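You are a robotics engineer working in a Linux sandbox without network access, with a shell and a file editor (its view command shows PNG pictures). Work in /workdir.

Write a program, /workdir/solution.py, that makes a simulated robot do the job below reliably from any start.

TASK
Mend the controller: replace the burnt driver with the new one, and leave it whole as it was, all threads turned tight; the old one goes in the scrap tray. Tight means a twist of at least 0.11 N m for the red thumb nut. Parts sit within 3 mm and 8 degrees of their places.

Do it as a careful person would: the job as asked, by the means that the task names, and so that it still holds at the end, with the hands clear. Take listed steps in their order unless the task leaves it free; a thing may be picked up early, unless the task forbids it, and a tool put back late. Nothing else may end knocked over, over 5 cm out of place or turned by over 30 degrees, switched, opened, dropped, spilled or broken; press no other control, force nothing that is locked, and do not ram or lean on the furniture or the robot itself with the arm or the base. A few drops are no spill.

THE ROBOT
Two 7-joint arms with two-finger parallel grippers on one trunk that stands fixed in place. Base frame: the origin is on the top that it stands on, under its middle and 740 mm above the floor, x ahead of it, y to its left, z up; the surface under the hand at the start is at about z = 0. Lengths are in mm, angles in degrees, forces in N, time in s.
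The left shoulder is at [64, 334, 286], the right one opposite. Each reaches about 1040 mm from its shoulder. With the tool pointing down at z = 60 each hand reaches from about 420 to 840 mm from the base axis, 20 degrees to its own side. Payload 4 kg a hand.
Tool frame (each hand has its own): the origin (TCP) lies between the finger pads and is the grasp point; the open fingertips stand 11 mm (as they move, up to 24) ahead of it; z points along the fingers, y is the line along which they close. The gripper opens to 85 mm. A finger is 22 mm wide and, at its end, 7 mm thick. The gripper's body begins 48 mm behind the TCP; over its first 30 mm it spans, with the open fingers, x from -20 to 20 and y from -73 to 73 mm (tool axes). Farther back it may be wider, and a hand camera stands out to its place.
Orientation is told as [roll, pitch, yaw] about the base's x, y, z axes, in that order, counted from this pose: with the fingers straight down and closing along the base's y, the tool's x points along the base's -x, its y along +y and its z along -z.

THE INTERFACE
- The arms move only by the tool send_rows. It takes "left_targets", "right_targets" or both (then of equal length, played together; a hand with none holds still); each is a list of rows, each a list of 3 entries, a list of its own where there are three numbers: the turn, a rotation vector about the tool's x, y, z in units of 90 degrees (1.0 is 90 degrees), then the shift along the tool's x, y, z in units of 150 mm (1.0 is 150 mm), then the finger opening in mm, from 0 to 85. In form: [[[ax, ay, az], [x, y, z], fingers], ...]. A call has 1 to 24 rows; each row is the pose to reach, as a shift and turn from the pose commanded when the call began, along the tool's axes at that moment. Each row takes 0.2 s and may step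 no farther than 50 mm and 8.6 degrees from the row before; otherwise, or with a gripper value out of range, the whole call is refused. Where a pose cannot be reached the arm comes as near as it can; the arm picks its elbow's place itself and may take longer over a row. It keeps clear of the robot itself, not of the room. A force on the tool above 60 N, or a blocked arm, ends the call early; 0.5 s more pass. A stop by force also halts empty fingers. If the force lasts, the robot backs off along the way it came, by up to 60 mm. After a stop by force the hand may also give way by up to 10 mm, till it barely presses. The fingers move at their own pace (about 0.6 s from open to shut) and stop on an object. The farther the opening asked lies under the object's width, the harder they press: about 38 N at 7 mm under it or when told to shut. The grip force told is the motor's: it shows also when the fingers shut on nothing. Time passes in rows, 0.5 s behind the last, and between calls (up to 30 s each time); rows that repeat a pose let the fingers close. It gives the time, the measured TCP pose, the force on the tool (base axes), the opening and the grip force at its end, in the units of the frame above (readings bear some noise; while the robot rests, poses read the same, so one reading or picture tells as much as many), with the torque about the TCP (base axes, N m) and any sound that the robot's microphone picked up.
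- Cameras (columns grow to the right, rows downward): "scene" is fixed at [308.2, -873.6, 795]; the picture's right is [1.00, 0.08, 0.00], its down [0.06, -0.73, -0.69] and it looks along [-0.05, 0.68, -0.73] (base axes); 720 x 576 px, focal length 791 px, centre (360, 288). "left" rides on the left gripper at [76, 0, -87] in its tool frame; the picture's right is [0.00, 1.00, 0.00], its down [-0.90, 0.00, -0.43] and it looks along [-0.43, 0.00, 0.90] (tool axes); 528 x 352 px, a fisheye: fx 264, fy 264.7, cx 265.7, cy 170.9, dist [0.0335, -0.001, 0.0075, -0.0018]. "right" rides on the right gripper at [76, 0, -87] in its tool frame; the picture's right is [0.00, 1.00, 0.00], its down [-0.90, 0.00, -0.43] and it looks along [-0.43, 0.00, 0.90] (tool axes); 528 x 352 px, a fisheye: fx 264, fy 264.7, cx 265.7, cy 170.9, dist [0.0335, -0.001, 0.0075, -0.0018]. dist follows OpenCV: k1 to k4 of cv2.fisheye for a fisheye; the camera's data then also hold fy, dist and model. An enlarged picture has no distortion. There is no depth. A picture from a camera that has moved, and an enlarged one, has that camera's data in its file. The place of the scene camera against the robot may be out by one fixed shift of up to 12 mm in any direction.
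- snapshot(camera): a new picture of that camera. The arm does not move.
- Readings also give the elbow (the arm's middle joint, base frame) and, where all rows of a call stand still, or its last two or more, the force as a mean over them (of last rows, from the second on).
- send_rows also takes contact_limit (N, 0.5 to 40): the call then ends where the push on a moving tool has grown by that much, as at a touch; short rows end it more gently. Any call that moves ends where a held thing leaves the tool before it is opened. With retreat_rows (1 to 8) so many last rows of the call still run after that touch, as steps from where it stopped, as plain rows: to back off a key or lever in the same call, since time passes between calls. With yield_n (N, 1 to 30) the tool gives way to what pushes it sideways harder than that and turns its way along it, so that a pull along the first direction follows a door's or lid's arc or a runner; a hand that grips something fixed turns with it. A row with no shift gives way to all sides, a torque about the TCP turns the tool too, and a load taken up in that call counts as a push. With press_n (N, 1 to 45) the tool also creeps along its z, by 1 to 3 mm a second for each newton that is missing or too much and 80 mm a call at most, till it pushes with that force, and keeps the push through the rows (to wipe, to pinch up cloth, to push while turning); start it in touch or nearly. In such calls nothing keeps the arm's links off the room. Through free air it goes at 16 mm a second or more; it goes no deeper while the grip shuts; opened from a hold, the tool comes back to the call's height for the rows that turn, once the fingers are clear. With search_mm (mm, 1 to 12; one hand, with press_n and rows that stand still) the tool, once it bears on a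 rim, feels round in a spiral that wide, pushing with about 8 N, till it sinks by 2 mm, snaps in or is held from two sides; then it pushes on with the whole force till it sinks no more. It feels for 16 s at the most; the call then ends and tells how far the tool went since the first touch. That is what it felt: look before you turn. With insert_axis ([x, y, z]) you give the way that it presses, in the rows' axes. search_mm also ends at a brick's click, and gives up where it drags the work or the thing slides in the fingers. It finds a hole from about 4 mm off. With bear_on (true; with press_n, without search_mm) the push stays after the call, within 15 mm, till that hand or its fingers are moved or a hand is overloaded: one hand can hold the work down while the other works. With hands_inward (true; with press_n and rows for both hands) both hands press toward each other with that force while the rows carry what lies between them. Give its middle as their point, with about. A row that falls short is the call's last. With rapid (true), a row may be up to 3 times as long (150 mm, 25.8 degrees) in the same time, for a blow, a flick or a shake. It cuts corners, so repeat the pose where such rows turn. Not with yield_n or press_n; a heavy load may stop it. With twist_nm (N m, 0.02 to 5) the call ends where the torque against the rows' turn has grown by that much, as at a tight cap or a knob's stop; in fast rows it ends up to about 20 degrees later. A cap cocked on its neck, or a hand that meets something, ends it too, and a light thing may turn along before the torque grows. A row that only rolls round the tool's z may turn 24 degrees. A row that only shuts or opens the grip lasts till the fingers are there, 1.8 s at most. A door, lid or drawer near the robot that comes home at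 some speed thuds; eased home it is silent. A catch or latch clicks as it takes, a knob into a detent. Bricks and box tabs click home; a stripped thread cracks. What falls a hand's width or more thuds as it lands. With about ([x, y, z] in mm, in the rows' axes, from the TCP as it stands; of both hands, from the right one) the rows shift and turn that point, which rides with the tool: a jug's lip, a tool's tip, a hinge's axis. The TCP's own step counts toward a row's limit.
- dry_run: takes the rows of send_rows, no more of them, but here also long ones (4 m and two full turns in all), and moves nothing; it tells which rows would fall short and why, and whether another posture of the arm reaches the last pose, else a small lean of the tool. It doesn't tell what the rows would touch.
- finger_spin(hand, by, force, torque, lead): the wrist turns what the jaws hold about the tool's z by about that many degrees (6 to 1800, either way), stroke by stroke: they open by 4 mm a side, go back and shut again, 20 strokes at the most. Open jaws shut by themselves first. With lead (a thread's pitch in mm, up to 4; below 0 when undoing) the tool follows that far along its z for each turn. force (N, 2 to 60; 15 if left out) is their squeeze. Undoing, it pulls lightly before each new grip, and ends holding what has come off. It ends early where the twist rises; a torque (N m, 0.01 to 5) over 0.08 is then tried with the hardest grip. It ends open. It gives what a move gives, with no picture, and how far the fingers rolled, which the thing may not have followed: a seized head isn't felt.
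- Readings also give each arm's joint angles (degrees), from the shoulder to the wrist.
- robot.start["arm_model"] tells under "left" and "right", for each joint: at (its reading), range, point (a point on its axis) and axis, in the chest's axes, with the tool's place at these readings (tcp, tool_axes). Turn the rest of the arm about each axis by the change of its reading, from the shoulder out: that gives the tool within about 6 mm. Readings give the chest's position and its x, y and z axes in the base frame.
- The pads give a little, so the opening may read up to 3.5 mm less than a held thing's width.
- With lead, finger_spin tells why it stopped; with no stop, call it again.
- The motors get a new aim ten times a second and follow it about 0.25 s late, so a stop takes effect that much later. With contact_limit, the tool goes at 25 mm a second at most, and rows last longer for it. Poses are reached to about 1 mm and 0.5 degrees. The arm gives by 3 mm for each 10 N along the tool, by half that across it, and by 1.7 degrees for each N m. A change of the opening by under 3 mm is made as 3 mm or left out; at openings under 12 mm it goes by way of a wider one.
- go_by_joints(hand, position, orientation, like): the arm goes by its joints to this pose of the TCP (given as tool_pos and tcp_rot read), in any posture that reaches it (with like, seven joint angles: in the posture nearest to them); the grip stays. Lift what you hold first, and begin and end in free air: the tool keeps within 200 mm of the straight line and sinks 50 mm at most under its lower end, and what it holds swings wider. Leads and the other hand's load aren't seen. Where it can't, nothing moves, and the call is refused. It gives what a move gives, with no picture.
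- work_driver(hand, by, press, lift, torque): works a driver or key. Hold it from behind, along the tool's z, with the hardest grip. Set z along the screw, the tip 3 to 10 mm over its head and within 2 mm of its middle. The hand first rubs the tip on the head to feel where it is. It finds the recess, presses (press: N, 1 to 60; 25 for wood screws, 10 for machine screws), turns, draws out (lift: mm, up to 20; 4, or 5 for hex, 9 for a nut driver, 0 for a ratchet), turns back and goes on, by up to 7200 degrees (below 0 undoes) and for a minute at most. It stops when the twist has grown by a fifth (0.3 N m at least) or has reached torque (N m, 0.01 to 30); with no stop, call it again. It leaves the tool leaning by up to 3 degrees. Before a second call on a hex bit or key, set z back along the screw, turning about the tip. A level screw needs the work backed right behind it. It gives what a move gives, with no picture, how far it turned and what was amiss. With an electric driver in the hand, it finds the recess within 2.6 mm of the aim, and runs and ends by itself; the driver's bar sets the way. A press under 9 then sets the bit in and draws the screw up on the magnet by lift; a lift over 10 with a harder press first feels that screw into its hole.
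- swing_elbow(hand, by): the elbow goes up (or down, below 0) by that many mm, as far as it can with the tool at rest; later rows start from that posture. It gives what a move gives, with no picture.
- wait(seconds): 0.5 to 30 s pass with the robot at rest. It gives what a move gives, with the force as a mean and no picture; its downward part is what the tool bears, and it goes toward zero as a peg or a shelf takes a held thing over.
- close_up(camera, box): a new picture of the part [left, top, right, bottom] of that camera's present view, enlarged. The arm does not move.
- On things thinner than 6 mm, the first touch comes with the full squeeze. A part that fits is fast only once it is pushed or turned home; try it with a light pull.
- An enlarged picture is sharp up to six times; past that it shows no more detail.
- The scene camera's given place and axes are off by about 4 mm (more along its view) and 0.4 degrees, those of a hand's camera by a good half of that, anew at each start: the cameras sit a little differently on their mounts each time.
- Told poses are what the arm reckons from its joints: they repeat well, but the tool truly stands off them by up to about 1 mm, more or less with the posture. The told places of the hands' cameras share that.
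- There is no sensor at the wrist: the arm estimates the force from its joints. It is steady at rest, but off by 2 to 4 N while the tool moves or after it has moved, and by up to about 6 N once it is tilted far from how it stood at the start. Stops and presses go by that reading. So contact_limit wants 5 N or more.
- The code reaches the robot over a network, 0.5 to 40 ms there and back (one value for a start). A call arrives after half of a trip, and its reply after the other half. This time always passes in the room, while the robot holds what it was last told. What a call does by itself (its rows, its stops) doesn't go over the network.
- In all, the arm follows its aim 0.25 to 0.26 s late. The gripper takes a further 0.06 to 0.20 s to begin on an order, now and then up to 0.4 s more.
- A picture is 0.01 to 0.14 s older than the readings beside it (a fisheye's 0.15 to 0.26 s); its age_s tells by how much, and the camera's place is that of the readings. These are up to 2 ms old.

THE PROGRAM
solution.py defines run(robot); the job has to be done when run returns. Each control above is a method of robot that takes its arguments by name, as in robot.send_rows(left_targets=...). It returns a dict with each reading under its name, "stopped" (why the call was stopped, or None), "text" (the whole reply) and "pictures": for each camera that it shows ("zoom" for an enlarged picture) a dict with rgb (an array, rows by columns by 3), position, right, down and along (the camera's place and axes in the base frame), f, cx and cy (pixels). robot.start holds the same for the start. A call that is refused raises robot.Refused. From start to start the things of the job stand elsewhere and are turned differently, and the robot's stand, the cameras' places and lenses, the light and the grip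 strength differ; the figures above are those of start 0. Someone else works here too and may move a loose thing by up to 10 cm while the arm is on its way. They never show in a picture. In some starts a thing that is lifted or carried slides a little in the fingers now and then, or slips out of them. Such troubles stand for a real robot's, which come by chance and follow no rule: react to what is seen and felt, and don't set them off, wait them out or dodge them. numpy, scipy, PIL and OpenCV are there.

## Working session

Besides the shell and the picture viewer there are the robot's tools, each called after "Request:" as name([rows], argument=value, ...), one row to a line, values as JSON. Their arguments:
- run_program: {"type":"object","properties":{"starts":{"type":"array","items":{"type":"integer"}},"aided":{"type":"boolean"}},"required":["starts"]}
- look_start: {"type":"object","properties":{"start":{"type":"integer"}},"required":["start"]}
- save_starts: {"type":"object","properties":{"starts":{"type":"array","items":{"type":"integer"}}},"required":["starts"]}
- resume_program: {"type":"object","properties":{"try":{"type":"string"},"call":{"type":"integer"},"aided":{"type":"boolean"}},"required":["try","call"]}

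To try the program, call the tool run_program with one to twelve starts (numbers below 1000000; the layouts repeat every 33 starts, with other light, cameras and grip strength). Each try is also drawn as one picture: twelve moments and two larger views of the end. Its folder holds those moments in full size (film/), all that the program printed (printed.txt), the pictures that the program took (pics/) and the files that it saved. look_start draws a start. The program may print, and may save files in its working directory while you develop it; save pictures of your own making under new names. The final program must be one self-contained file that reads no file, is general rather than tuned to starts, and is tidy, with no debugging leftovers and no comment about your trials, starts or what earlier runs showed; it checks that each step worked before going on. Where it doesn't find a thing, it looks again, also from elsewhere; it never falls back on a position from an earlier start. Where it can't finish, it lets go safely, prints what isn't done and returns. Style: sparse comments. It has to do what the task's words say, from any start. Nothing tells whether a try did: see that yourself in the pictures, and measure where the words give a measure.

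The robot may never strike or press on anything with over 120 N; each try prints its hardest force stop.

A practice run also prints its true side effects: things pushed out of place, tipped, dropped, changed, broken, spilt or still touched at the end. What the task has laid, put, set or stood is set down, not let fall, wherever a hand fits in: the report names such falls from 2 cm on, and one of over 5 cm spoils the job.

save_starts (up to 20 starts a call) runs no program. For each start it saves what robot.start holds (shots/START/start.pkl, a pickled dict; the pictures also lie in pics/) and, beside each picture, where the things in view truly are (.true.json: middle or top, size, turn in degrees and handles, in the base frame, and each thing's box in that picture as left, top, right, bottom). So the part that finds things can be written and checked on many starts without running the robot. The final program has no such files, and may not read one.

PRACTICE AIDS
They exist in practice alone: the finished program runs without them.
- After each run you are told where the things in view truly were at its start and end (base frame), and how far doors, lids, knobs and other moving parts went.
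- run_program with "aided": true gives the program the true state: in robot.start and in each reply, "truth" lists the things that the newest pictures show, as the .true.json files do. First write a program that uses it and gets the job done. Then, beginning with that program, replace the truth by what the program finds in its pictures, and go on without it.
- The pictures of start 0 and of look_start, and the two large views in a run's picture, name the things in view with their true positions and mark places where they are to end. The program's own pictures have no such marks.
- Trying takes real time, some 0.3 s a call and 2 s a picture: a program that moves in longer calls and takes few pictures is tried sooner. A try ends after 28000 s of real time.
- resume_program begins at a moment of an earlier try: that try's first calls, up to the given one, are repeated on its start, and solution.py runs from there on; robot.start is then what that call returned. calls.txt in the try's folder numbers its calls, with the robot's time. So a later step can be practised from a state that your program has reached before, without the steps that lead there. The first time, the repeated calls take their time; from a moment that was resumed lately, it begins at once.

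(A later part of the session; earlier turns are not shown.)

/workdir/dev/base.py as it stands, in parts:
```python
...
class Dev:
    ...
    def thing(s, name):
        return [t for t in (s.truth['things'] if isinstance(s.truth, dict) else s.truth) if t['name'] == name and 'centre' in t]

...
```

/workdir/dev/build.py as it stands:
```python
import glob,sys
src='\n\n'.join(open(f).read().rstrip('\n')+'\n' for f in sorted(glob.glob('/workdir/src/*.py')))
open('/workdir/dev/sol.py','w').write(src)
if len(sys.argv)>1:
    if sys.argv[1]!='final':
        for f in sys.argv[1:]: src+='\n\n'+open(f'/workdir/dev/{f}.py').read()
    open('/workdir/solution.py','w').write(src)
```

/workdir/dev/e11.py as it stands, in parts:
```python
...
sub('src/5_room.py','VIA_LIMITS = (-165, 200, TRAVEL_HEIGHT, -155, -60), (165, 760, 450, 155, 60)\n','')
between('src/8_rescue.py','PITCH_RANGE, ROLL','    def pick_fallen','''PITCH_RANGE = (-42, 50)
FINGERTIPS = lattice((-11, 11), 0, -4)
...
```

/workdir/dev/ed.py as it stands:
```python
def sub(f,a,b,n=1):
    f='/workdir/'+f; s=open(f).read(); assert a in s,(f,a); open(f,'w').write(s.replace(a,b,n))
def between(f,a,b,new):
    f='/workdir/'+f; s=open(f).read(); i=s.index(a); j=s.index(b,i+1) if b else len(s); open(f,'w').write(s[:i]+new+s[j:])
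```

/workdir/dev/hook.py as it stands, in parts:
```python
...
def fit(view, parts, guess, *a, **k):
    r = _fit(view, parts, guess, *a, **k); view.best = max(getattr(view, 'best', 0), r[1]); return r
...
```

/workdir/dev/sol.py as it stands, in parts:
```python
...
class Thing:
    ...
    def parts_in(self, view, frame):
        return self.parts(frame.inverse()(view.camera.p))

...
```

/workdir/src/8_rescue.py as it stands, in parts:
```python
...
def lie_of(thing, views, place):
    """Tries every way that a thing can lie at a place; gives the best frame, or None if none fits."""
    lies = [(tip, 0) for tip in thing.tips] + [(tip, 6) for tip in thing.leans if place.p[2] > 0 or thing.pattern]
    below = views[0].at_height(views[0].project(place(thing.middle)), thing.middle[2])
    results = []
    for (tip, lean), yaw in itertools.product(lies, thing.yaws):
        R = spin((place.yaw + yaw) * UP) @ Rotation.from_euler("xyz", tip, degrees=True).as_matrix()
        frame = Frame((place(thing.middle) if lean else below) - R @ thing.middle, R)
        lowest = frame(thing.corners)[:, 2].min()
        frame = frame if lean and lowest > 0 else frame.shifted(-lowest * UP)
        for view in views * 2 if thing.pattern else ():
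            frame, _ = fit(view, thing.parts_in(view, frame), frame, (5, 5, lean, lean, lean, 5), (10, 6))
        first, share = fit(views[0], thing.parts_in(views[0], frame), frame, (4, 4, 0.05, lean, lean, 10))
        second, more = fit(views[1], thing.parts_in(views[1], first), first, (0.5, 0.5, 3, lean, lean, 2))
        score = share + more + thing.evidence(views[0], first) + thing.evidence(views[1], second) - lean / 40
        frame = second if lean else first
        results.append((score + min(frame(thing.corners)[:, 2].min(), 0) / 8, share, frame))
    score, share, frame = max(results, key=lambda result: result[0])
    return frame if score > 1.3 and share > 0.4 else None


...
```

Request:
run_program(starts=[149,14,22,44,28,56,9,37], aided=true)

```text
start 149: the program ran to its end; ended at 810 s after 457 calls; force stops 0; side effects: ctl hood is still touched; picture: runs/047_start149/film.png
truly, at the start (base frame, mm): plotter controller middle [206.0, -260.0, 33.0], turned -62.0 degrees; fan hood middle [206.0, -260.0, 36.0], turned -62.0 degrees; driver middle [178.0, -468.0, 11.0], turned 110.0 degrees; red thumb nut middle [179.0, -211.0, 63.0], turned -62.0 degrees; red thumb nut middle [232.0, -310.0, 63.0], turned -62.0 degrees; scrap tray top [358.0, -348.0, 4.0], turned 129.0 degrees; leaflet middle [390.0, -29.0, 133.0], turned -30.0 degrees; spares holder middle [325.0, -474.0, 6.0], turned -45.0 degrees; scrap tray middle [358.0, -348.0, 14.0], turned 129.0 degrees
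truly, at the end (base frame, mm): plotter controller middle [204.0, -260.0, 33.0], turned -61.0 degrees; fan hood middle [146.0, -322.0, 34.0], turned -70.0 degrees; driver middle [188.0, -232.0, 34.0], turned -61.0 degrees; driver middle [220.0, -288.0, 34.0], turned -61.0 degrees; driver middle [178.0, -468.0, 11.0], turned 110.0 degrees; red thumb nut middle [329.0, -116.0, 7.0], turned 96.0 degrees; red thumb nut middle [421.0, -234.0, 7.0], turned 78.0 degrees; burnt driver middle [204.0, -260.0, 34.0], turned -61.0 degrees; scrap tray top [358.0, -348.0, 4.0], turned 129.0 degrees; leaflet middle [390.0, -27.0, 133.0], turned -30.0 degrees
drop: the hood slipped out
drop: the hood slipped out
drop: the hood is nowhere to be seen
drop: the hood is nowhere to be seen
drop: the hood is nowhere to be seen
drop: the hood is nowhere to be seen
drop: the hood is nowhere to be seen
drop: the hood is nowhere to be seen
Not done: drop; drop; end

start 14: the program ran to its end; ended at 681 s after 365 calls; force stops 0; side effects: none; picture: runs/047_start14/film.png
truly, at the start (base frame, mm): plotter controller middle [202.0, 142.0, 33.0], turned -19.0 degrees; fan hood middle [202.0, 142.0, 36.0], turned -19.0 degrees; driver middle [36.0, 81.0, 11.0], turned -158.0 degrees; red thumb nut middle [149.0, 160.0, 63.0], turned -19.0 degrees; red thumb nut middle [256.0, 124.0, 63.0], turned -19.0 degrees; scrap tray top [240.0, -26.0, 4.0], turned 65.0 degrees; leaflet middle [500.0, 22.0, 133.0], turned -98.0 degrees; scrap tray middle [240.0, -26.0, 14.0], turned 65.0 degrees; spares holder middle [95.0, -165.0, 6.0], turned -90.0 degrees
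truly, at the end (base frame, mm): plotter controller middle [204.0, 141.0, 33.0], turned -19.0 degrees; fan hood middle [297.0, 391.0, 20.0], turned 40.0 degrees; driver middle [174.0, 152.0, 34.0], turned -19.0 degrees; driver middle [234.0, 130.0, 34.0], turned -19.0 degrees; driver middle [36.0, 81.0, 11.0], turned -158.0 degrees; red thumb nut middle [294.0, 252.0, 7.0], turned 95.0 degrees; red thumb nut middle [167.0, -146.0, 7.0], turned -158.0 degrees; burnt driver middle [204.0, 141.0, 34.0], turned -19.0 degrees; scrap tray top [240.0, -26.0, 4.0], turned 65.0 degrees; leaflet middle [500.0, 22.0, 133.0], turned -98.0 degrees; scrap tray middle [240.0, -26.0, 14.0], turned 65.0 degrees
off: the thumb nut slipped out
The controller is mended.

start 22: the program ran to its end; ended at 628 s after 366 calls; force stops 0; side effects: ctl hood is still touched; picture: runs/047_start22/film.png
truly, at the start (base frame, mm): plotter controller middle [151.0, -181.0, 33.0], turned -62.0 degrees; fan hood middle [151.0, -181.0, 36.0], turned -62.0 degrees; driver middle [234.0, -313.0, 11.0], turned 99.0 degrees; red thumb nut middle [125.0, -132.0, 63.0], turned -62.0 degrees; red thumb nut middle [178.0, -230.0, 63.0], turned -62.0 degrees; scrap tray top [322.0, -267.0, 4.0], turned 54.0 degrees; leaflet middle [535.0, -137.0, 133.0], turned -34.0 degrees; spares holder middle [325.0, -474.0, 6.0], turned -45.0 degrees; scrap tray middle [322.0, -267.0, 14.0], turned 54.0 degrees
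truly, at the end (base frame, mm): plotter controller middle [150.0, -181.0, 33.0], turned -61.0 degrees; fan hood middle [128.0, -278.0, 29.0], turned -51.0 degrees; driver middle [135.0, -153.0, 34.0], turned -61.0 degrees; driver middle [166.0, -209.0, 34.0], turned -61.0 degrees; driver middle [234.0, -313.0, 11.0], turned 99.0 degrees; red thumb nut middle [258.0, -126.0, 7.0], turned 88.0 degrees; red thumb nut middle [240.0, -36.0, 7.0], turned 94.0 degrees; burnt driver middle [150.0, -181.0, 34.0], turned -61.0 degrees; scrap tray top [322.0, -267.0, 4.0], turned 54.0 degrees; scrap tray middle [322.0, -267.0, 14.0], turned 54.0 degrees; leaflet middle [535.0, -137.0, 133.0], turned -34.0 degrees
drop: the hood is nowhere to be seen
drop: the hood cannot be made out
drop: the hood is nowhere to be seen
drop: the hood is nowhere to be seen
drop: the fingers missed the hood
drop: the hood is nowhere to be seen
Not done: drop; end

start 44: the program ran to its end; ended at 578 s after 314 calls; force stops 0; side effects: none; picture: runs/047_start44/film.png
truly, at the start (base frame, mm): plotter controller middle [101.0, -138.0, 33.0], turned -20.0 degrees; fan hood middle [101.0, -138.0, 36.0], turned -20.0 degrees; driver middle [306.0, -275.0, 11.0], turned -89.0 degrees; red thumb nut middle [48.0, -119.0, 63.0], turned -20.0 degrees; red thumb nut middle [153.0, -157.0, 63.0], turned -20.0 degrees; scrap tray top [366.0, -371.0, 4.0], turned -54.0 degrees; leaflet middle [521.0, -66.0, 133.0], turned -43.0 degrees; spares holder middle [325.0, -474.0, 6.0], turned -45.0 degrees; scrap tray middle [366.0, -371.0, 14.0], turned -54.0 degrees
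truly, at the end (base frame, mm): 
drop: the hood is nowhere to be seen
drop: the hood is nowhere to be seen
drop: the hood is nowhere to be seen
drop: the hood is nowhere to be seen
drop: the hood is nowhere to be seen
drop: the hood is nowhere to be seen
Not done: drop; drop; drop; end

start 28: the program ran to its end; ended at 346 s after 150 calls; force stops 0; side effects: none; picture: runs/047_start28/film.png
truly, at the start (base frame, mm): plotter controller middle [123.0, -90.0, 33.0], turned 2.0 degrees; fan hood middle [123.0, -90.0, 36.0], turned 2.0 degrees; driver middle [316.0, -368.0, 11.0], turned -159.0 degrees; red thumb nut middle [68.0, -92.0, 63.0], turned 2.0 degrees; red thumb nut middle [179.0, -88.0, 63.0], turned 2.0 degrees; scrap tray top [283.0, -247.0, 4.0], turned -16.0 degrees; leaflet middle [378.0, 44.0, 133.0], turned -47.0 degrees; scrap tray middle [283.0, -247.0, 14.0], turned -16.0 degrees; spares holder middle [254.0, -403.0, 6.0], turned -45.0 degrees
truly, at the end (base frame, mm): plotter controller middle [123.0, -89.0, 33.0], turned 3.0 degrees; fan hood middle [134.0, 43.0, 20.0], turned -16.0 degrees; driver middle [91.0, -91.0, 34.0], turned 3.0 degrees; driver middle [155.0, -88.0, 34.0], turned 3.0 degrees; driver middle [316.0, -368.0, 11.0], turned -159.0 degrees; red thumb nut middle [277.0, -108.0, 7.0], turned 165.0 degrees; red thumb nut middle [167.0, -199.0, 7.0], turned 114.0 degrees; burnt driver middle [123.0, -89.0, 34.0], turned 3.0 degrees; scrap tray top [283.0, -247.0, 4.0], turned -16.0 degrees; leaflet middle [378.0, 44.0, 133.0], turned -47.0 degrees
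drop: there is no room to turn the hood over
drop: there is no room to turn the hood over
drop: there is no room to turn the hood over
drop: there is no room to turn the hood over
drop: there is no room to turn the hood over
drop: there is no room to turn the hood over
Not done: drop; drop; drop; end

start 56: the program ran to its end; ended at 759 s after 392 calls; force stops 0; side effects: none; picture: runs/047_start56/film.png
truly, at the start (base frame, mm): plotter controller middle [180.0, -202.0, 33.0], turned -86.0 degrees; fan hood middle [180.0, -202.0, 36.0], turned -86.0 degrees; driver middle [338.0, -328.0, 11.0], turned -111.0 degrees; red thumb nut middle [175.0, -146.0, 63.0], turned -86.0 degrees; red thumb nut middle [184.0, -257.0, 63.0], turned -86.0 degrees; scrap tray top [424.0, -389.0, 4.0], turned -45.0 degrees; leaflet middle [328.0, -31.0, 133.0], turned -52.0 degrees; scrap tray middle [424.0, -389.0, 14.0], turned -45.0 degrees; spares holder middle [325.0, -474.0, 6.0], turned -45.0 degrees
truly, at the end (base frame, mm): plotter controller middle [178.0, -202.0, 33.0], turned -85.0 degrees; fan hood middle [42.0, -145.0, 20.0], turned 120.0 degrees; driver middle [175.0, -170.0, 34.0], turned -85.0 degrees; driver middle [181.0, -234.0, 34.0], turned -85.0 degrees; driver middle [338.0, -328.0, 11.0], turned -111.0 degrees; red thumb nut middle [361.0, -284.0, 7.0], turned 66.0 degrees; red thumb nut middle [258.0, -343.0, 7.0], turned 75.0 degrees; burnt driver middle [178.0, -202.0, 34.0], turned -85.0 degrees; scrap tray top [424.0, -389.0, 4.0], turned -45.0 degrees; leaflet middle [329.0, -30.0, 133.0], turned -51.0 degrees
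The controller is mended.

start 9: the program ran to its end; ended at 832 s after 435 calls; force stops 0; side effects: none; picture: runs/047_start9/film.png
truly, at the start (base frame, mm): plotter controller middle [269.0, -243.0, 33.0], turned -19.0 degrees; fan hood middle [269.0, -243.0, 36.0], turned -19.0 degrees; driver middle [189.0, -385.0, 11.0], turned -34.0 degrees; red thumb nut middle [216.0, -224.0, 63.0], turned -19.0 degrees; red thumb nut middle [322.0, -261.0, 63.0], turned -19.0 degrees; scrap tray top [393.0, -383.0, 4.0], turned -120.0 degrees; leaflet middle [451.0, -126.0, 133.0], turned -45.0 degrees; spares holder middle [325.0, -474.0, 6.0], turned -45.0 degrees; scrap tray middle [393.0, -383.0, 14.0], turned -120.0 degrees
truly, at the end (base frame, mm): plotter controller middle [269.0, -242.0, 33.0], turned -19.0 degrees; fan hood middle [544.0, -460.0, 20.0], turned -19.0 degrees; driver middle [238.0, -232.0, 34.0], turned -19.0 degrees; driver middle [299.0, -253.0, 34.0], turned -19.0 degrees; driver middle [189.0, -385.0, 11.0], turned -34.0 degrees; red thumb nut middle [196.0, -84.0, 7.0], turned 98.0 degrees; red thumb nut middle [131.0, -180.0, 7.0], turned 102.0 degrees; burnt driver middle [269.0, -243.0, 34.0], turned -19.0 degrees; scrap tray top [393.0, -383.0, 4.0], turned -120.0 degrees; scrap tray middle [393.0, -383.0, 14.0], turned -120.0 degrees; spares holder middle [325.0, -474.0, 6.0], turned -45.0 degrees; leaflet middle [453.0, -124.0, 133.0], turned -45.0 degrees
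drop: the hood slipped out
drop: the hood slipped out
drop: the hood slipped out
drop: the hood slipped out
end: the hood slipped out
The controller is mended.

start 37: the program ran to its end; ended at 649 s after 321 calls; force stops 0; side effects: none; picture: runs/047_start37/film.png
truly, at the start (base frame, mm): plotter controller middle [132.0, 133.0, 33.0], turned -163.0 degrees; fan hood middle [132.0, 133.0, 36.0], turned -163.0 degrees; driver middle [157.0, 38.0, 11.0], turned 28.0 degrees; red thumb nut middle [186.0, 149.0, 63.0], turned -163.0 degrees; red thumb nut middle [79.0, 117.0, 63.0], turned -163.0 degrees; scrap tray top [225.0, -75.0, 4.0], turned -90.0 degrees; leaflet middle [472.0, 164.0, 133.0], turned -77.0 degrees; scrap tray middle [225.0, -75.0, 14.0], turned -90.0 degrees; spares holder middle [95.0, -65.0, 6.0], turned -90.0 degrees
truly, at the end (base frame, mm): plotter controller middle [133.0, 130.0, 33.0], turned -163.0 degrees; fan hood middle [127.0, 32.0, 33.0], turned -176.0 degrees; driver middle [163.0, 140.0, 34.0], turned -163.0 degrees; driver middle [102.0, 121.0, 34.0], turned -163.0 degrees; driver middle [181.0, 47.0, 11.0], turned 109.0 degrees; red thumb nut middle [277.0, 288.0, 7.0], turned -25.0 degrees; red thumb nut middle [276.0, 199.0, 7.0], turned -51.0 degrees; burnt driver middle [133.0, 130.0, 34.0], turned -163.0 degrees; scrap tray top [226.0, -76.0, 4.0], turned -90.0 degrees; spares holder middle [95.0, -65.0, 6.0], turned -90.0 degrees; scrap tray middle [226.0, -76.0, 14.0], turned -90.0 degrees
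drop: the fingers missed the hood
drop: the fingers missed the hood
drop: there is no room to turn the hood over
drop: there is no room to turn the hood over
drop: there is no room to turn the hood over
drop: there is no room to turn the hood over
drop: there is no room to turn the hood over
drop: there is no room to turn the hood over
Not done: drop; end
```

```bash
cd /workdir; cat dev/t63.out | cut -c1-900; ls runs/047_start149/film | head -20; cat dev/mont.py; cat dev/ins.sh; cat dev/t61.py; cat dev/ov.py
```

```text
cur Counter({'ok': 122, 'rej': 35, 'FALSE': 7, 'none': 7, 'WRONG': 2}) 162
   [('030:24#0205', 'FALSE'), ('030:28#0184', 'none'), ('030:44#0161', 'none'), ('030:44#0174', 'FALSE'), ('031:19#0112', 'WRONG'), ('031:2#0250', 'none'), ('031:28#0126', 'FALSE'), ('031:44#0146', 'FALSE'), ('031:44#0171', 'WRONG'), ('031:44#0232', 'FALSE'), ('031:44#0297', 'FALSE'), ('031:44#0311', 'FALSE'), ('032:56#0189', 'none'), ('045:149#0155', 'none'), ('045:149#0164', 'none'), ('045:149#0217', 'none')]
wide Counter({'ok': 122, 'rej': 38, 'none': 8, 'FALSE': 4, 'WRONG': 1}) 186
   [('030:44#0161', 'none'), ('030:44#0174', 'FALSE'), ('031:19#0112', 'WRONG'), ('031:2#0250', 'none'), ('031:28#0126', 'FALSE'), ('031:44#0146', 'FALSE'), ('031:44#0171', 'none'), ('031:44#0297', 'FALSE'), ('032:56#0189', 'none'), ('032:56#0199', 'none'), ('045:149#0155', 'none'), ('045:149#0164', 'none'), ('045:149#0217', 'none')]
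offs Counter({'ok': 124, 'rej': 33, 'FALSE': 10, 'none': 4, 'WRONG': 2}) 338
   [('030:24#0205', 'FALSE'), ('030:28#0184', 'FALSE'), ('030:44#0161', 'none'), ('030:44#0174', 'FALSE'), ('031:19#0112', 'WRONG'), ('031:2#0250', 'none'), ('031:28#0126', 'FALSE'), ('031:44#0146', 'FALSE'), ('031:44#0171', 'WRONG'), ('031:44#0232', 'FALSE'), ('031:44#0297', 'FALSE'), ('031:44#0311', 'FALSE'), ('045:149#0124', 'FALSE'), ('045:149#0164', 'none'), ('045:149#0217', 'none'), ('046:14#0162', 'FALSE')]
00_0s.png
01_48s.png
02_95s.png
03_160s.png
04_237s.png
05_343s.png
06_484s.png
07_558s.png
08_639s.png
09_699s.png
10_740s.png
11_810s.png
import sys, numpy as np
from PIL import Image, ImageDraw
# usage: mont.py out cols width files...
out, cols, w = sys.argv[1], int(sys.argv[2]), int(sys.argv[3])
ims=[]
for f in sys.argv[4:]:
    im=Image.open(f).convert('RGB'); im=im.resize((w,int(im.height*w/im.width)),Image.LANCZOS)
    ImageDraw.Draw(im).text((3,3),'/'.join(f.split('/')[-3:])[-40:],fill=(255,255,0)); ims.append(im)
h=max(i.height for i in ims); rows=-(-len(ims)//cols)
M=Image.new('RGB',(cols*w,rows*h))
for i,im in enumerate(ims): M.paste(im,(i%cols*w,i//cols*h))
M.save(out,quality=90)
for s in "$@"; do echo "== $s"; awk '/^#/{n=$1} /INSPECT/{print n,$0} /PRINT/{print n,$0}' /workdir/runs/$s/log.txt | sed -E 's/ +INSPECT [a-z ]+/ /; s/(\.[0-9]) / /g; s/ share//; s/tilt /t/g; s/ yaw -?[0-9]+//g; s/PRINT [a-z ]*: the//; s/=====//' | head -${N:-40} | tr '\n' ';'; echo; done
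from ov import *
import time
def prep(run,upto):
    fs=sorted(glob.glob(f'/workdir/runs/{run}/state_*.pkl'),key=lambda f:int(f.split('_')[-1][:-4]))
    j=state([f for f in fs if int(f.split('_')[-1][:-4])<=upto][-1]); r=j.room; r.taken=np.zeros_like(r.table)
    for t in j.things: t.astray=False
    for f in sorted(glob.glob(f'/workdir/runs/{run}/v/*')):
        if int(f.split('/')[-1][:4])<=upto and ('wide' in f or 'scene' in f): r.note(lv(f))
    return j
def V(run,n): return lv(glob.glob(f'/workdir/runs/{run}/v/{n:04d}*')[0])
def tr(v): return [(t['centre'],t['tilt'],t['yaw']) for t in v.truth if t['name']=='fan hood']
def insp(j,views,rough):
    thing=j.hood; s=[]
    for z in range(0,64,8):
        thing.frame=level(*rough.p[:2],z,rough.yaw)
        a,b=(j.spot(thing,[v],60,least=.2) for v in views)
        if a: s.append((apart(a,b) if b else 12+z,a))
    return s and lie_of(thing,views,min(s,key=lambda o:o[0])[1])
if __name__=='__main__':
    run='045_start149'; j=prep(run,119); h=j.hood; h.astray=True; h.held=None; j.controller.pattern=OPEN_PATTERN; ims=[]
    for ns,last in (((121,122),level(340,-200)),((151,152),level(290,-530)),((207,208),level(288,-531)),((214,215),level(288,-531))):
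        vs=[V(run,n) for n in ns]; h.frame=last; t=time.time(); f=j.spot(h,vs,150); print(ns,f and (f.p,f.yaw),tr(vs[1]),time.time()-t); ims.append(overlay(j.room.mask_fixtures(vs[0]),None,None))
    for ns in ((155,158),(196,198),(211,213),(217,219),(130,132)):
        vs=[V(run,n) for n in ns]; c,_,y=tr(vs[0])[0]; t=time.time(); f=insp(j,vs,level(c[0]+15,c[1]+10,0,y+20)); print(ns,f and (f(20*UP),f.tilt,f.yaw),tr(vs[0]),time.time()-t); ims.append(overlay(j.room.mask_fixtures(vs[0]),h.parts_in(vs[0],f) if f else None,f or None))
    sheet(ims[:8],4,400)
import sys,pickle; sys.path.insert(0,'/workdir/dev')
from sol import *
from PIL import Image
np.set_printoptions(precision=2,suppress=True,linewidth=200)
def overlay(v,parts,f,text=''):
    im=v.rgb.copy(); im[v.clear<.5]=(im[v.clear<.5]*.7+(0,0,60)).astype(np.uint8)
    if f is not None:
        pr=edge_probes(v,parts,f)
        if pr:
            for u in pr[1]: cv2.circle(im,(int((u[0]-.5)*4),int((u[1]-.5)*4)),5,(0,255,255),-1,cv2.LINE_AA,2)
    cv2.putText(im,text,(3,16),0,.55,(255,255,0),1); return im
def sheet(ims,cols=4,w=440,out='/workdir/pics/m.jpg'):
    ims=[cv2.resize(i,(w,int(i.shape[0]*w/i.shape[1])),interpolation=cv2.INTER_AREA) for i in ims]; h=max(i.shape[0] for i in ims)
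    M=np.zeros((-(-len(ims)//cols)*h,cols*w,3),np.uint8)
    for k,i in enumerate(ims): M[k//cols*h:k//cols*h+i.shape[0],k%cols*w:k%cols*w+w]=i
    Image.fromarray(M).save(out,quality=88)
def bundle(data,pf,x0,sig,fr,reaches=(2,1.2,.8,.6,.5,.4,.4),names=None):
    """data: list of (view,frame[,extra]); pf(x,frame,view,*extra)->parts with fixed topology"""
    x=np.array(x0,float); sig=np.array(sig,float); F=[d[1] for d in data]; fr=np.array(fr,float); mv=np.zeros((len(F),6)); n=len(x)
    for reach in reaches:
        rows=[];rhs=[]
        for i,d in enumerate(data):
            v=d[0]; f=F[i]; parts=pf(x,f,v,*d[2:]); sc=v.scale(f.p); local,pix,nor,idx=edge_probes(v,parts,f)
            dparts=[pf(x+.01*e,f,v,*d[2:]) for e in np.eye(n)]
            for k in set(idx):
                o=idx==k; off,seen=edge_offsets(v,parts[k][1],pix[o],nor[o],max(reach*sc,2)); g=seen&np.isfinite(off)
                if not g.any(): continue
                L=local[o][g]; w=f(L); u=pix[o][g]; nn=nor[o][g]
                S=np.stack([((v.project(w+.01*e)-u)*nn).sum(1)*100 for e in np.eye(3)],1)
                P=parts[k][0]; ri=cv2.convexHull(v.project(f(P)).astype(np.float32),returnPoints=False)[:,0]; rj=np.roll(ri,-1)
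                A=P[ri];B=P[rj]; t=np.clip(((L[:,None]-A)*(B-A)).sum(-1)/(((B-A)**2).sum(-1)+1e-9),0,1); e=length(A+t[...,None]*(B-A)-L[:,None]).argmin(1); t=t[np.arange(len(L)),e][:,None]
                J=np.zeros((len(L),n+6*len(F)))
                for m in range(n):
                    D=(dparts[m][k][0]-P)*100; J[:,m]=(((D[ri[e]]*(1-t)+D[rj[e]]*t)@f.R.T)*S).sum(1)*sig[m]
                J[:,n+6*i:n+6*i+6]=np.hstack([S,np.radians(np.cross(w-f.p,S))])*fr
                rows.append(J/sc); rhs.append(off[g]/sc)
        J=np.vstack(rows); r=np.concatenate(rhs); st=np.zeros(J.shape[1]); prior=np.r_[(x-x0)/np.maximum(sig,1e-9),mv.ravel()]
        for wd in (1,.6,.4,.3):
            W=1/(1+((r-J@st)/(wd*reach))**2)**2/.25**2; st=np.linalg.solve((J.T*W)@J+np.eye(len(st)),(J.T*W)@r-prior)
        x+=st[:n]*sig; s=st[n:].reshape(-1,6); mv+=s
        F=[Frame(f.p+(c*fr)[:3],spin((c*fr)[3:])@f.R) for f,c in zip(F,s)]
    res=np.abs(r-J@st); sd=np.sqrt(np.diag(np.linalg.inv((J.T*W)@J+np.eye(len(st)))))[:n]*sig
    print(' '.join(f'{a}={b:.2f}({c:.2f})' for a,b,c in zip(names.split(),x,sd)),'| med res %.3f p80 %.3f'%(np.median(res),np.percentile(res,80)))
    return x,F
import glob
def lv(f):
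    d,k=pickle.load(open(f,'rb')); v=View.__new__(View); v.cast=0.0; v.__dict__.update(d); v.rgb=cv2.imdecode(d['rgb'],1); v.clear=cv2.imdecode(d['clear'],0).astype(np.float32); v.camera=Frame(*d['camera'])
    for n in ('frame','hand','mount','place'):
        if k.get(n): k[n]=Frame(*k[n])
    v.k=k; v.name=f.split('runs/')[-1].replace('_start',':').replace('/v/','#').replace('.pkl',''); return v
def parts_of(v,f=None):
    k=v.k['kind'].replace('held','').replace('insp',''); f=f or v.k['frame']; eye=f.inverse()(v.camera.p)
    if k.startswith('controller'):
        c=Controller(); c.filled=v.k['filled']; c.pattern=OPEN_PATTERN if 'open' in k else HOODED_PATTERN; return c.parts(eye)
    return {'thumb':Nut(0),'hood':Hood(),'new':Driver('','purple'),'burnt':Driver('','dark'),'scrap':Tray()}[k].parts(eye)
def show(f):
    v=lv(f)
    return overlay(v,parts_of(v),v.k['frame'],v.name) if v.k.get('frame') else overlay(v,None,None,v.name)
if __name__=='__main__':
    fs=[f for a in sys.argv[3:] for f in sorted(glob.glob('/workdir/runs/%s_start%s/v/*%s*.pkl'%tuple(a.split(':'))))]
    sheet([show(f) for f in fs],int(sys.argv[1]),int(sys.argv[2]))
def state(f):
    import io,zlib,sol
    class U(pickle.Unpickler):
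        def persistent_load(p,n): return getattr(sol,n)
    return U(io.BytesIO(zlib.decompress(pickle.load(open(f,'rb'))))).load()
```

```bash
cd /workdir; N=60 bash dev/ins.sh 047_start149 047_start22 047_start44 047_start28 047_start37 | cut -c1-1800; python3 dev/mont.py pics/m.jpg 3 600 runs/047_start149/film/11* runs/047_start22/film/11* runs/047_start44/film/11* runs/047_start28/film/11* runs/047_start37/film/11* runs/047_start44/film/06*
```

```text
== 047_start149
#120 PRINT drop True;#130 258 -123 27 t174 true 259 -124 27 t174;#157 497 -530 28 t90 true 497 -530 28 t90;#163  hood slipped out;#171 485 -494 20 t180 true 485 -494 20 t180;#194 443 -604 28 t90 true 444 -604 28 t90;#216 547 -334 20 t0 true 547 -334 20 t0;#226  hood slipped out;#233 529 -248 20 t180 true 529 -249 20 t180;#254 513 -462 28 t90 true 512 -462 28 t90;#276 475 -492 20 t0 true 476 -493 20 t0;#307 PRINT drop True;#334  hood is nowhere to be seen;#344 147 -264 28 NONE true 146 -322 34 t115;#365  hood is nowhere to be seen;#387  hood is nowhere to be seen;#407  hood is nowhere to be seen;#433  hood is nowhere to be seen;#456  hood is nowhere to be seen;#457 PRINT Not done: drop; drop; end;
== 047_start22
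#110 PRINT drop True;#120 134 -184 45 t21 true 134 -185 45 t21;#139 -38 -164 20 t0 true -39 -164 20 t0;#154 PRINT drop True;#164 137 -191 44 t20 true 137 -193 44 t20;#183 -37 -164 20 t0 true -38 -165 20 t0;#200 PRINT drop True;#229  hood is nowhere to be seen;#257 155 -177 36 NONE true 127 -278 29 t161;#274 316 -468 20 NONE true 127 -278 29 t160;#274  hood cannot be made out;#297  hood is nowhere to be seen;#321  hood is nowhere to be seen;#336 152 -192 28 t90 true 128 -278 29 t160;#343  fingers missed the hood;#366  hood is nowhere to be seen;#366 PRINT Not done: drop; end;
== 047_start44
#105 PRINT drop True;#146  hood is nowhere to be seen;#175  hood is nowhere to be seen;#200  hood is nowhere to be seen;#213 101 -146 36 NONE;#265  hood is nowhere to be seen;#293  hood is nowhere to be seen;#313  hood is nowhere to be seen;#314 PRINT Not done: drop; drop; drop; end;
== 047_start28
#104 PRINT drop True;#114 133 44 20 t180 true 134 43 20 t180;#114 re is no room to turn the hood over;#121 134 43 20 t180 true 134 43 20 t180;#121 re is no room to turn the hood over;#127 134 43 20 t180 true 134 43 20 t180;#127 re is no room to turn the hood over;#137 134 44 20 t180 true 134 43 20 t180;#137 re is no room to turn the hood over;#143 134 43 20 t180 true 134 43 20 t180;#143 re is no room to turn the hood over;#149 134 44 20 t180 true 134 43 20 t180;#149 re is no room to turn the hood over;#150 PRINT Not done: drop; drop; drop; end;
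== 047_start37
#106 PRINT drop True;#116 132 132 50 t21 true 133 132 50 t20;#145 235 383 20 t0 true 235 383 20 t0;#158 PRINT drop True;#174 114 137 47 t73 true 156 261 20 t180;#180  fingers missed the hood;#200 144 197 79 t103 true 156 261 20 t180;#207  fingers missed the hood;#214 155 261 20 t180 true 156 261 20 t180;#237 356 -168 28 t90 true 355 -170 28 t90;#259 342 -186 20 t0 true 343 -186 20 t0;#269 PRINT drop True;#280 126 31 33 t170 true 127 32 33 t168;#280 re is no room to turn the hood over;#286 126 32 32 t170 true 127 32 33 t168;#286 re is no room to turn the hood over;#296 125 32 32 t167 true 127 32 33 t168;#296 re is no room to turn the hood over;#304 124 36 20 t180 true 127 32 33 t168;#304 re is no room to turn the hood over;#314 126 32 33 t170 true 127 32 33 t168;#314 re is no room to turn the hood over;#320 126 31 32 t171 true 127 32 33 t168;#320 re is no room to turn the hood over;#321 PRINT Not done: drop; end;
```

View /workdir/pics/m.jpg

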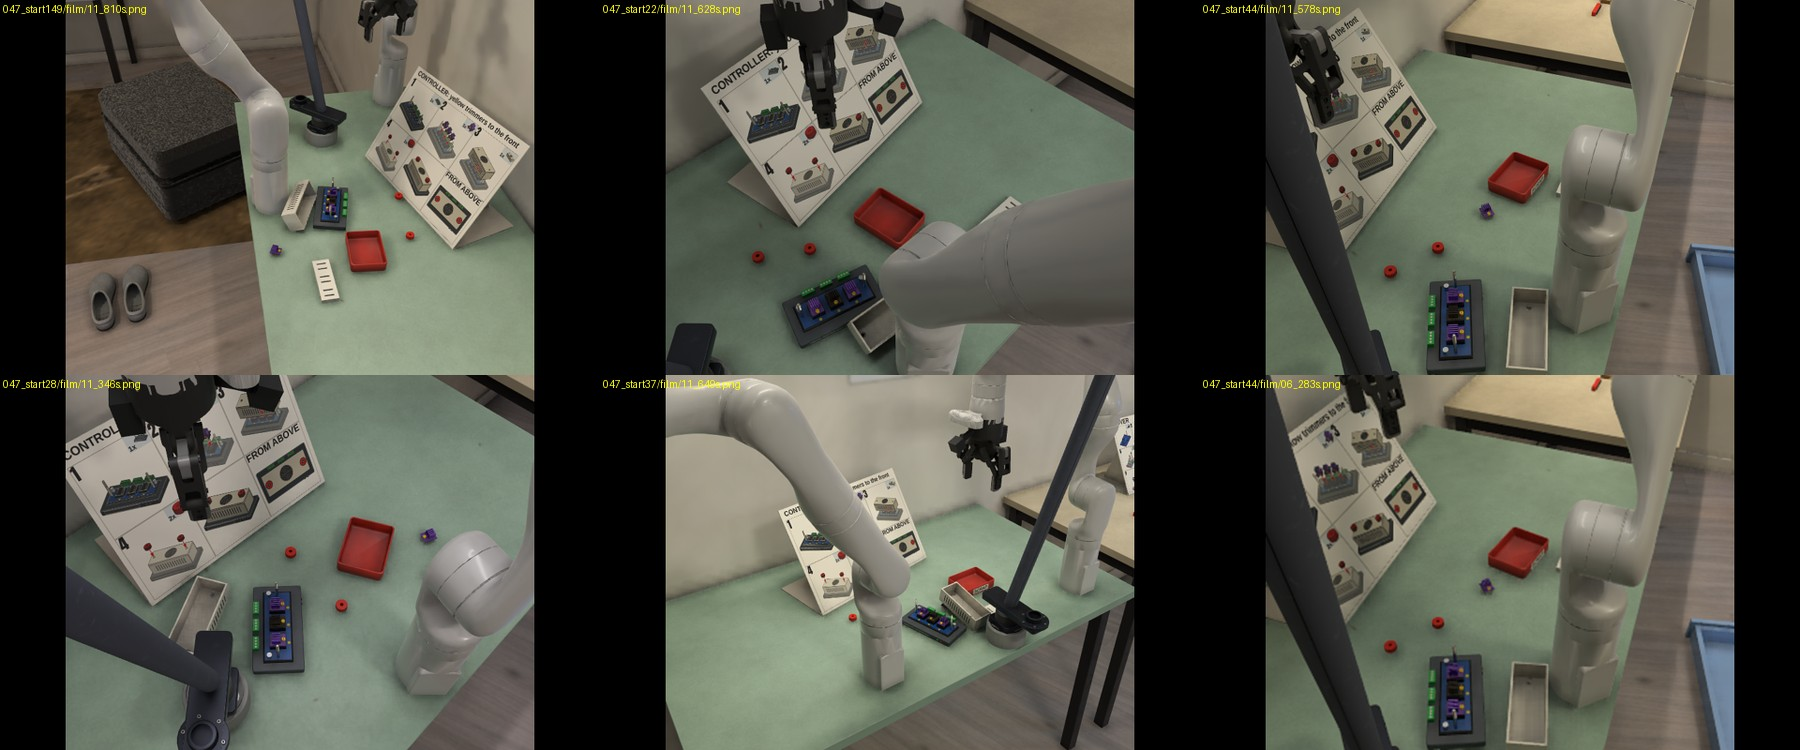

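```bash
cd /workdir; cat > /tmp/e.py <<'EOF'
import sys; sys.path.insert(0,'dev')
from ed import *
sub('src/8_rescue.py','''        for view in views * 2 if thing.pattern else ():
            frame, _ = fit(view, thing.parts_in(view, frame), frame, (5, 5, lean, lean, lean, 5), (10, 6))
''','''        for reaches, view in itertools.product(((18, 12), (10, 6)), views if thing.pattern else ()):
            frame, _ = fit(view, thing.parts_in(view, frame), frame, (8, 8, lean, lean, lean, 5), reaches)
''')
EOF
python3 /tmp/e.py; python3 dev/build.py hook hooddrops; ls runs/047_start28 runs/047_start28/v | head -80 | tr '\n' ' '; cat dev/hook.py | cut -c1-260
```

```text
runs/047_start28: calls.txt film film.png log.txt pics printed.txt solution.py state_0.pkl state_10.pkl state_108.pkl state_54.pkl state_95.pkl v  runs/047_start28/v: 0003_scene.pkl 0004_wide.pkl 0005_wide.pkl 0008_cal.pkl 0010_wide.pkl 0015_thumb.pkl 0023_thumb.pkl 0030_thumb.pkl 0037_thumb.pkl 0044_thumb.pkl 0048_scene.pkl 0056_thumb.pkl 0064_thumb.pkl 0071_thumb.pkl 0078_thumb.pkl 0085_thumb.pkl 0089_scene.pkl 0097_hood.pkl 0101_heldhood.pkl 0109_wide.pkl 0110_scene.pkl 0112_insphood.pkl 0114_insphood.pkl 0115_wide.pkl 0116_scene.pkl 0119_insphood.pkl 0121_insphood.pkl 0122_wide.pkl 0123_scene.pkl 0125_insphood.pkl 0127_insphood.pkl 0128_wide.pkl 0129_scene.pkl 0131_insphood.pkl 0137_insphood.pkl 0138_wide.pkl 0139_scene.pkl 0141_insphood.pkl 0143_insphood.pkl 0144_wide.pkl 0145_scene.pkl 0147_insphood.pkl 0149_insphood.pkl import pickle, traceback, builtins, time, os
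_S = {'n': 0, 'truth': None, 'step': ''}
def log(*a):
    with open('log.txt', 'a') as f: builtins.print(*a, file=f)
def print(*a):
    log('PRINT', *a); builtins.print(str(a[0])[:110])
def _f(v, n=1): return ' '.join(f'{x:.{n}f}' for x in v)
def _fr(f): return 'None' if f is None else f'{_f(f.p)} y{f.yaw:.1f} t{f.tilt:.1f}'
_N = {'plotter controller': 'C', 'fan hood': 'H', 'driver': 'D', 'burnt driver': 'B', 'red thumb nut': 'N', 'scrap tray': 'T', 'leaflet': 'L'}
class Proxy:
    def __init__(s, r): s.r = r; s.start = r.start; s.Refused = r.Refused
    def __getattr__(s, name):
        def call(**k):
            try: r = getattr(s.r, name)(**k)
            except s.r.Refused as e: log('REFUSED', name, e); raise
            _S['n'] += 1
            h = k.get('hand') or ('left' if 'left_targets' in k else 'right' if 'right_targets' in k else None)
            fs = [f.name for f in traceback.extract_stack()[:-1] if f.name not in ('call', 'send', 'line', 'w', '<lambda>')][-2:]
            if h:
                o = {a: b for a, b in k.items() if not a.endswith('targets') and a != 'hand'}
                extra = ' '.join(l for l in r['text'].split('\n') if not l.startswith(('left', 'right', 'chest', 'clock', 'stopped', 'truth')))[:150]
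                log(f"#{_S['n']} t{r['clock']} {'/'.join(fs)} {h[0]}{len(k.get(h + '_targets', []))} {o or ''} p {_f(r[h + '_tool_pos'])} r {_f(r[h + '_tcp_rot'])} F {_f(r[h + '_wrist_force'])} Tz {r[h + '_wrist_torque'][2]} o{r[h + '_opening']} g{r[h + '_fing
            else:
                _S['truth'] = r.get('truth')
                log(f"#{_S['n']} t{r.get('clock')} {'/'.join(fs)} {name} {k.get('camera')}", 'TRUE', ' | '.join(f"{_N[t['name']]} {_f(t['centre'], 0)} y{t['yaw']:.0f} t{t['tilt']}" for t in r.get('truth') or [] if 'centre' in t and t['name'] in _N))
            return r
        return call
def _wrap(cls, name, after):
    old = getattr(cls, name)
    def w(*a, **k):
        r = old(*a, **k); after(r, *a); return r
    setattr(cls, name, w)
def _keep(v):
    if not hasattr(v, 'n'): v.n = _S['n']; v.truth = _S['truth']
def _dump(v, **k):
    os.makedirs('v', exist_ok=True)
    d = dict(v.__dict__); d['colours'] = None; d['clear'] = cv2.imencode('.png', v.clear.astype(np.uint8))[1]; d['rgb'] = cv2.imencode('.png', v.rgb)[1]; d['camera'] = (v.camera.p, v.camera.R)
    pickle.dump((d, k), open(f'v/{v.n:04d}_{k["kind"]}.pkl', 'wb'))
_wrap(View, '__init__', lambda r, v, *a: (_keep(v), _S.update(view=v)))
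_fit = fit
def fit(view, parts, guess, *a, **k):
    r = _fit(view, parts, guess, *a, **k); view.best = max(getattr(view, 'best', 0), r[1]); return r
_match = match
def match(views, pattern, *a, **k):
    r = _match(views, pattern, *a, **k); a[1] == 60 and pattern is FALLEN_HOOD_PATTERN or log('   match', [n for n, p in globals().items() if p is pattern][0], _fr(r[0]), f'{r[1]:.2f}'); return r
_pr = lambda f: None if f is None else (f.p, f.R)
def _meas(r, s, t, arm, *a):
    v = _S['view']; log('   MEASURE', t.name, r, _fr(t.frame), f'share {v.best:.2f}')
    _dump(v, kind=t.name.split()[0] + ('open' if t.pattern is OPEN_PATTERN else ''), frame=_pr(t.frame), hand=_pr(arm.frame), side=arm.side, ok=r, filled=list(s.controller.filled), step=_S['step'])
def _held(r, s, arm, *a):
    v = _S['view']; t = arm.load; f = arm.frame @ t.held; c = f(t.size * UP / 2)
    tt = sorted([x for x in v.truth or [] if 'centre' in x and abs(x['size'][2] - t.size[2]) < 1], key=lambda x: length(x['centre'] - c))
    log('   HELD', t.name, r, _f(stance_of(t.held.inverse())), f'share {v.best:.2f}', *([f"err {_f((c - tt[0]['centre']) @ arm.frame.R)} tt{tt[0]['tilt']}"] if tt else []))
    _dump(v, kind='held' + t.name.split()[0], frame=_pr(f), hand=_pr(arm.frame), side=arm.side, ok=r, ctl=_pr(s.controller.frame), filled=list(s.controller.filled))
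def _cal(r, s, arm):
    v = _S['view']; log('   CAL', arm.side, round(arm.trust,2), _f(arm.mount.p), f'{v.best:.2f}'); _dump(v, kind='cal', hand=_pr(arm.frame), opening=arm.read('opening'), mount=_pr(arm.mount), side=arm.side)
_wrap(Sight, 'measure', _meas); _wrap(Sight, 'measure_held', _held); _wrap(Sight, 'calibrate', _cal)
_wrap(Sight, 'scene_view', lambda v, *a: _dump(v, kind='scene')); _wrap(Sight, 'hand_view', lambda v, *a: _dump(v, kind='wide'))
_wrap(Sight, 'spot', lambda r, s, t, *a: t.pattern or a[1] == 60 or log('   spot', t.name, _fr(r)))
_wrap(Hands, 'choose_grip', lambda r, s, t, *a: log('   grip', t.name, r[0].side, _f(r[1]), r[2]))
_wrap(Job, 'choose_stroke', lambda r, *a: log('   stroke', r[0].side, _f(r[1]), r[2]))
_wrap(Job, 'touch_socket', lambda r, s, arm, *a: log('   pins off', _f(s.socket().inverse()((arm.frame @ s.spare.held).p), 2)))
_wrap(Hands, 'lower', lambda r, *a: log(f'   lower short {r:.1f}'))
_wrap(Job, 'stroke', lambda r, s, arm, *a: log('   swivel %.0f' % arm.elbow_aside()[0]) if _S['n'] % 5 == 0 else 0)
_att = Job.attempt
def _attempt(s, name, step):
    log('=====', name); _S['step'] = name; _S['job'] = s
    rb = s.robot; s.robot = None
    for a in s.arms: a.robot = None
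    try: pickle.dump(_state(s), open(f'state_{_S["n"]}.pkl', 'wb'))
    finally:
        s.robot = rb
        for a in s.arms: a.robot = rb
    return _att(s, name, step)
def _state(s):
    import io
    class P(pickle.Pickler):
        def persistent_id(p, o):
            if isinstance(o, type) and globals().get(o.__name__) is o: return o.__name__
            if isinstance(o, list):
                for n in ('OPEN_PATTERN', 'CLOSED_PATTERN', 'HOODED_PATTERN'):
                    if globals()[n] is o: return n
    b = io.BytesIO(); P(b).dump(s); import zlib; return zlib.compress(b.getvalue(), 1)
Job.attempt = _attempt
_run = run
RESUME = None
def run(robot):
    try:
        if RESUME:
            import io, zlib
            class U(pickle.Unpickler):
                def persistent_load(p, n): return globals()[n]
            old = U(io.BytesIO(zlib.decompress(pickle.load(open(f'/workdir/runs/{RESUME[0]}/state_{RESUME[1]}.pkl', 'rb'))))).load(); _S['n'] = RESUME[1]
            def init(s, rb):
                s.__dict__.update(old.__dict__); s.robot = rb
                for a in s.arms: a.robot = rb
            Job.__init__ = init; st = Job.steps; Job.steps = lambda s: st(s)[RESUME[2]:RESUME[3]]
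        _run(Proxy(robot))
    except Exception: log(traceback.format_exc()); builtins.print('EXC', traceback.format_exc()[-250:])
_route = Room.route
def _rt(s, arm, goal, opening):
    t = time.process_time()
    try: return _route(s, arm, goal, opening)
    except Trouble:
        job = _S['job']; rb = job.robot; job.robot = None
        for a in job.arms: a.robot = None
        job.fail = (arm.side, goal, opening); pickle.dump(_state(job), open(f'route_{_S["n"]}.pkl', 'wb')); job.robot = rb
        for a in job.arms: a.robot = rb
        log('   NOROUTE', arm.side, _f(arm.stance), '->', _f(goal), _f(s.clearance(arm, [arm.stance, goal], opening, arm.load, others=True)), _f(s.clearance(arm, [arm.stance, goal], opening, arm.load))); raise
    finally:
        if time.process_time() - t > 1: log(f'   slow route {time.process_time() - t:.1f}')
Room.route = _rt
_wrap(Arm, 'picture', lambda v, *a: _S.update(pics=_S.get('pics', [])[-1:] + [v]))
_lie = lie_of
def lie_of(t, views, place):
    t0 = time.process_time(); r = _lie(t, views, place); f = r or place; c = f(t.size * UP / 2)
    tt = sorted([x for v in views for x in v.truth or [] if 'centre' in x and x['name'].split()[-1] == t.name.split()[-1]], key=lambda x: length(x['centre'] - c))
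    log('   INSPECT', t.name, _f(c), f'tilt {f.tilt:.0f} yaw {f.yaw:.0f}' if r else 'NONE', *([f"true {_f(tt[0]['centre'], 0)} tilt {tt[0]['tilt']} yaw {tt[0]['yaw']:.0f}"] if tt else []))
    for v in views: _dump(v, kind='insp' + t.name.split()[0], frame=_pr(f), place=_pr(place))
    return r
```

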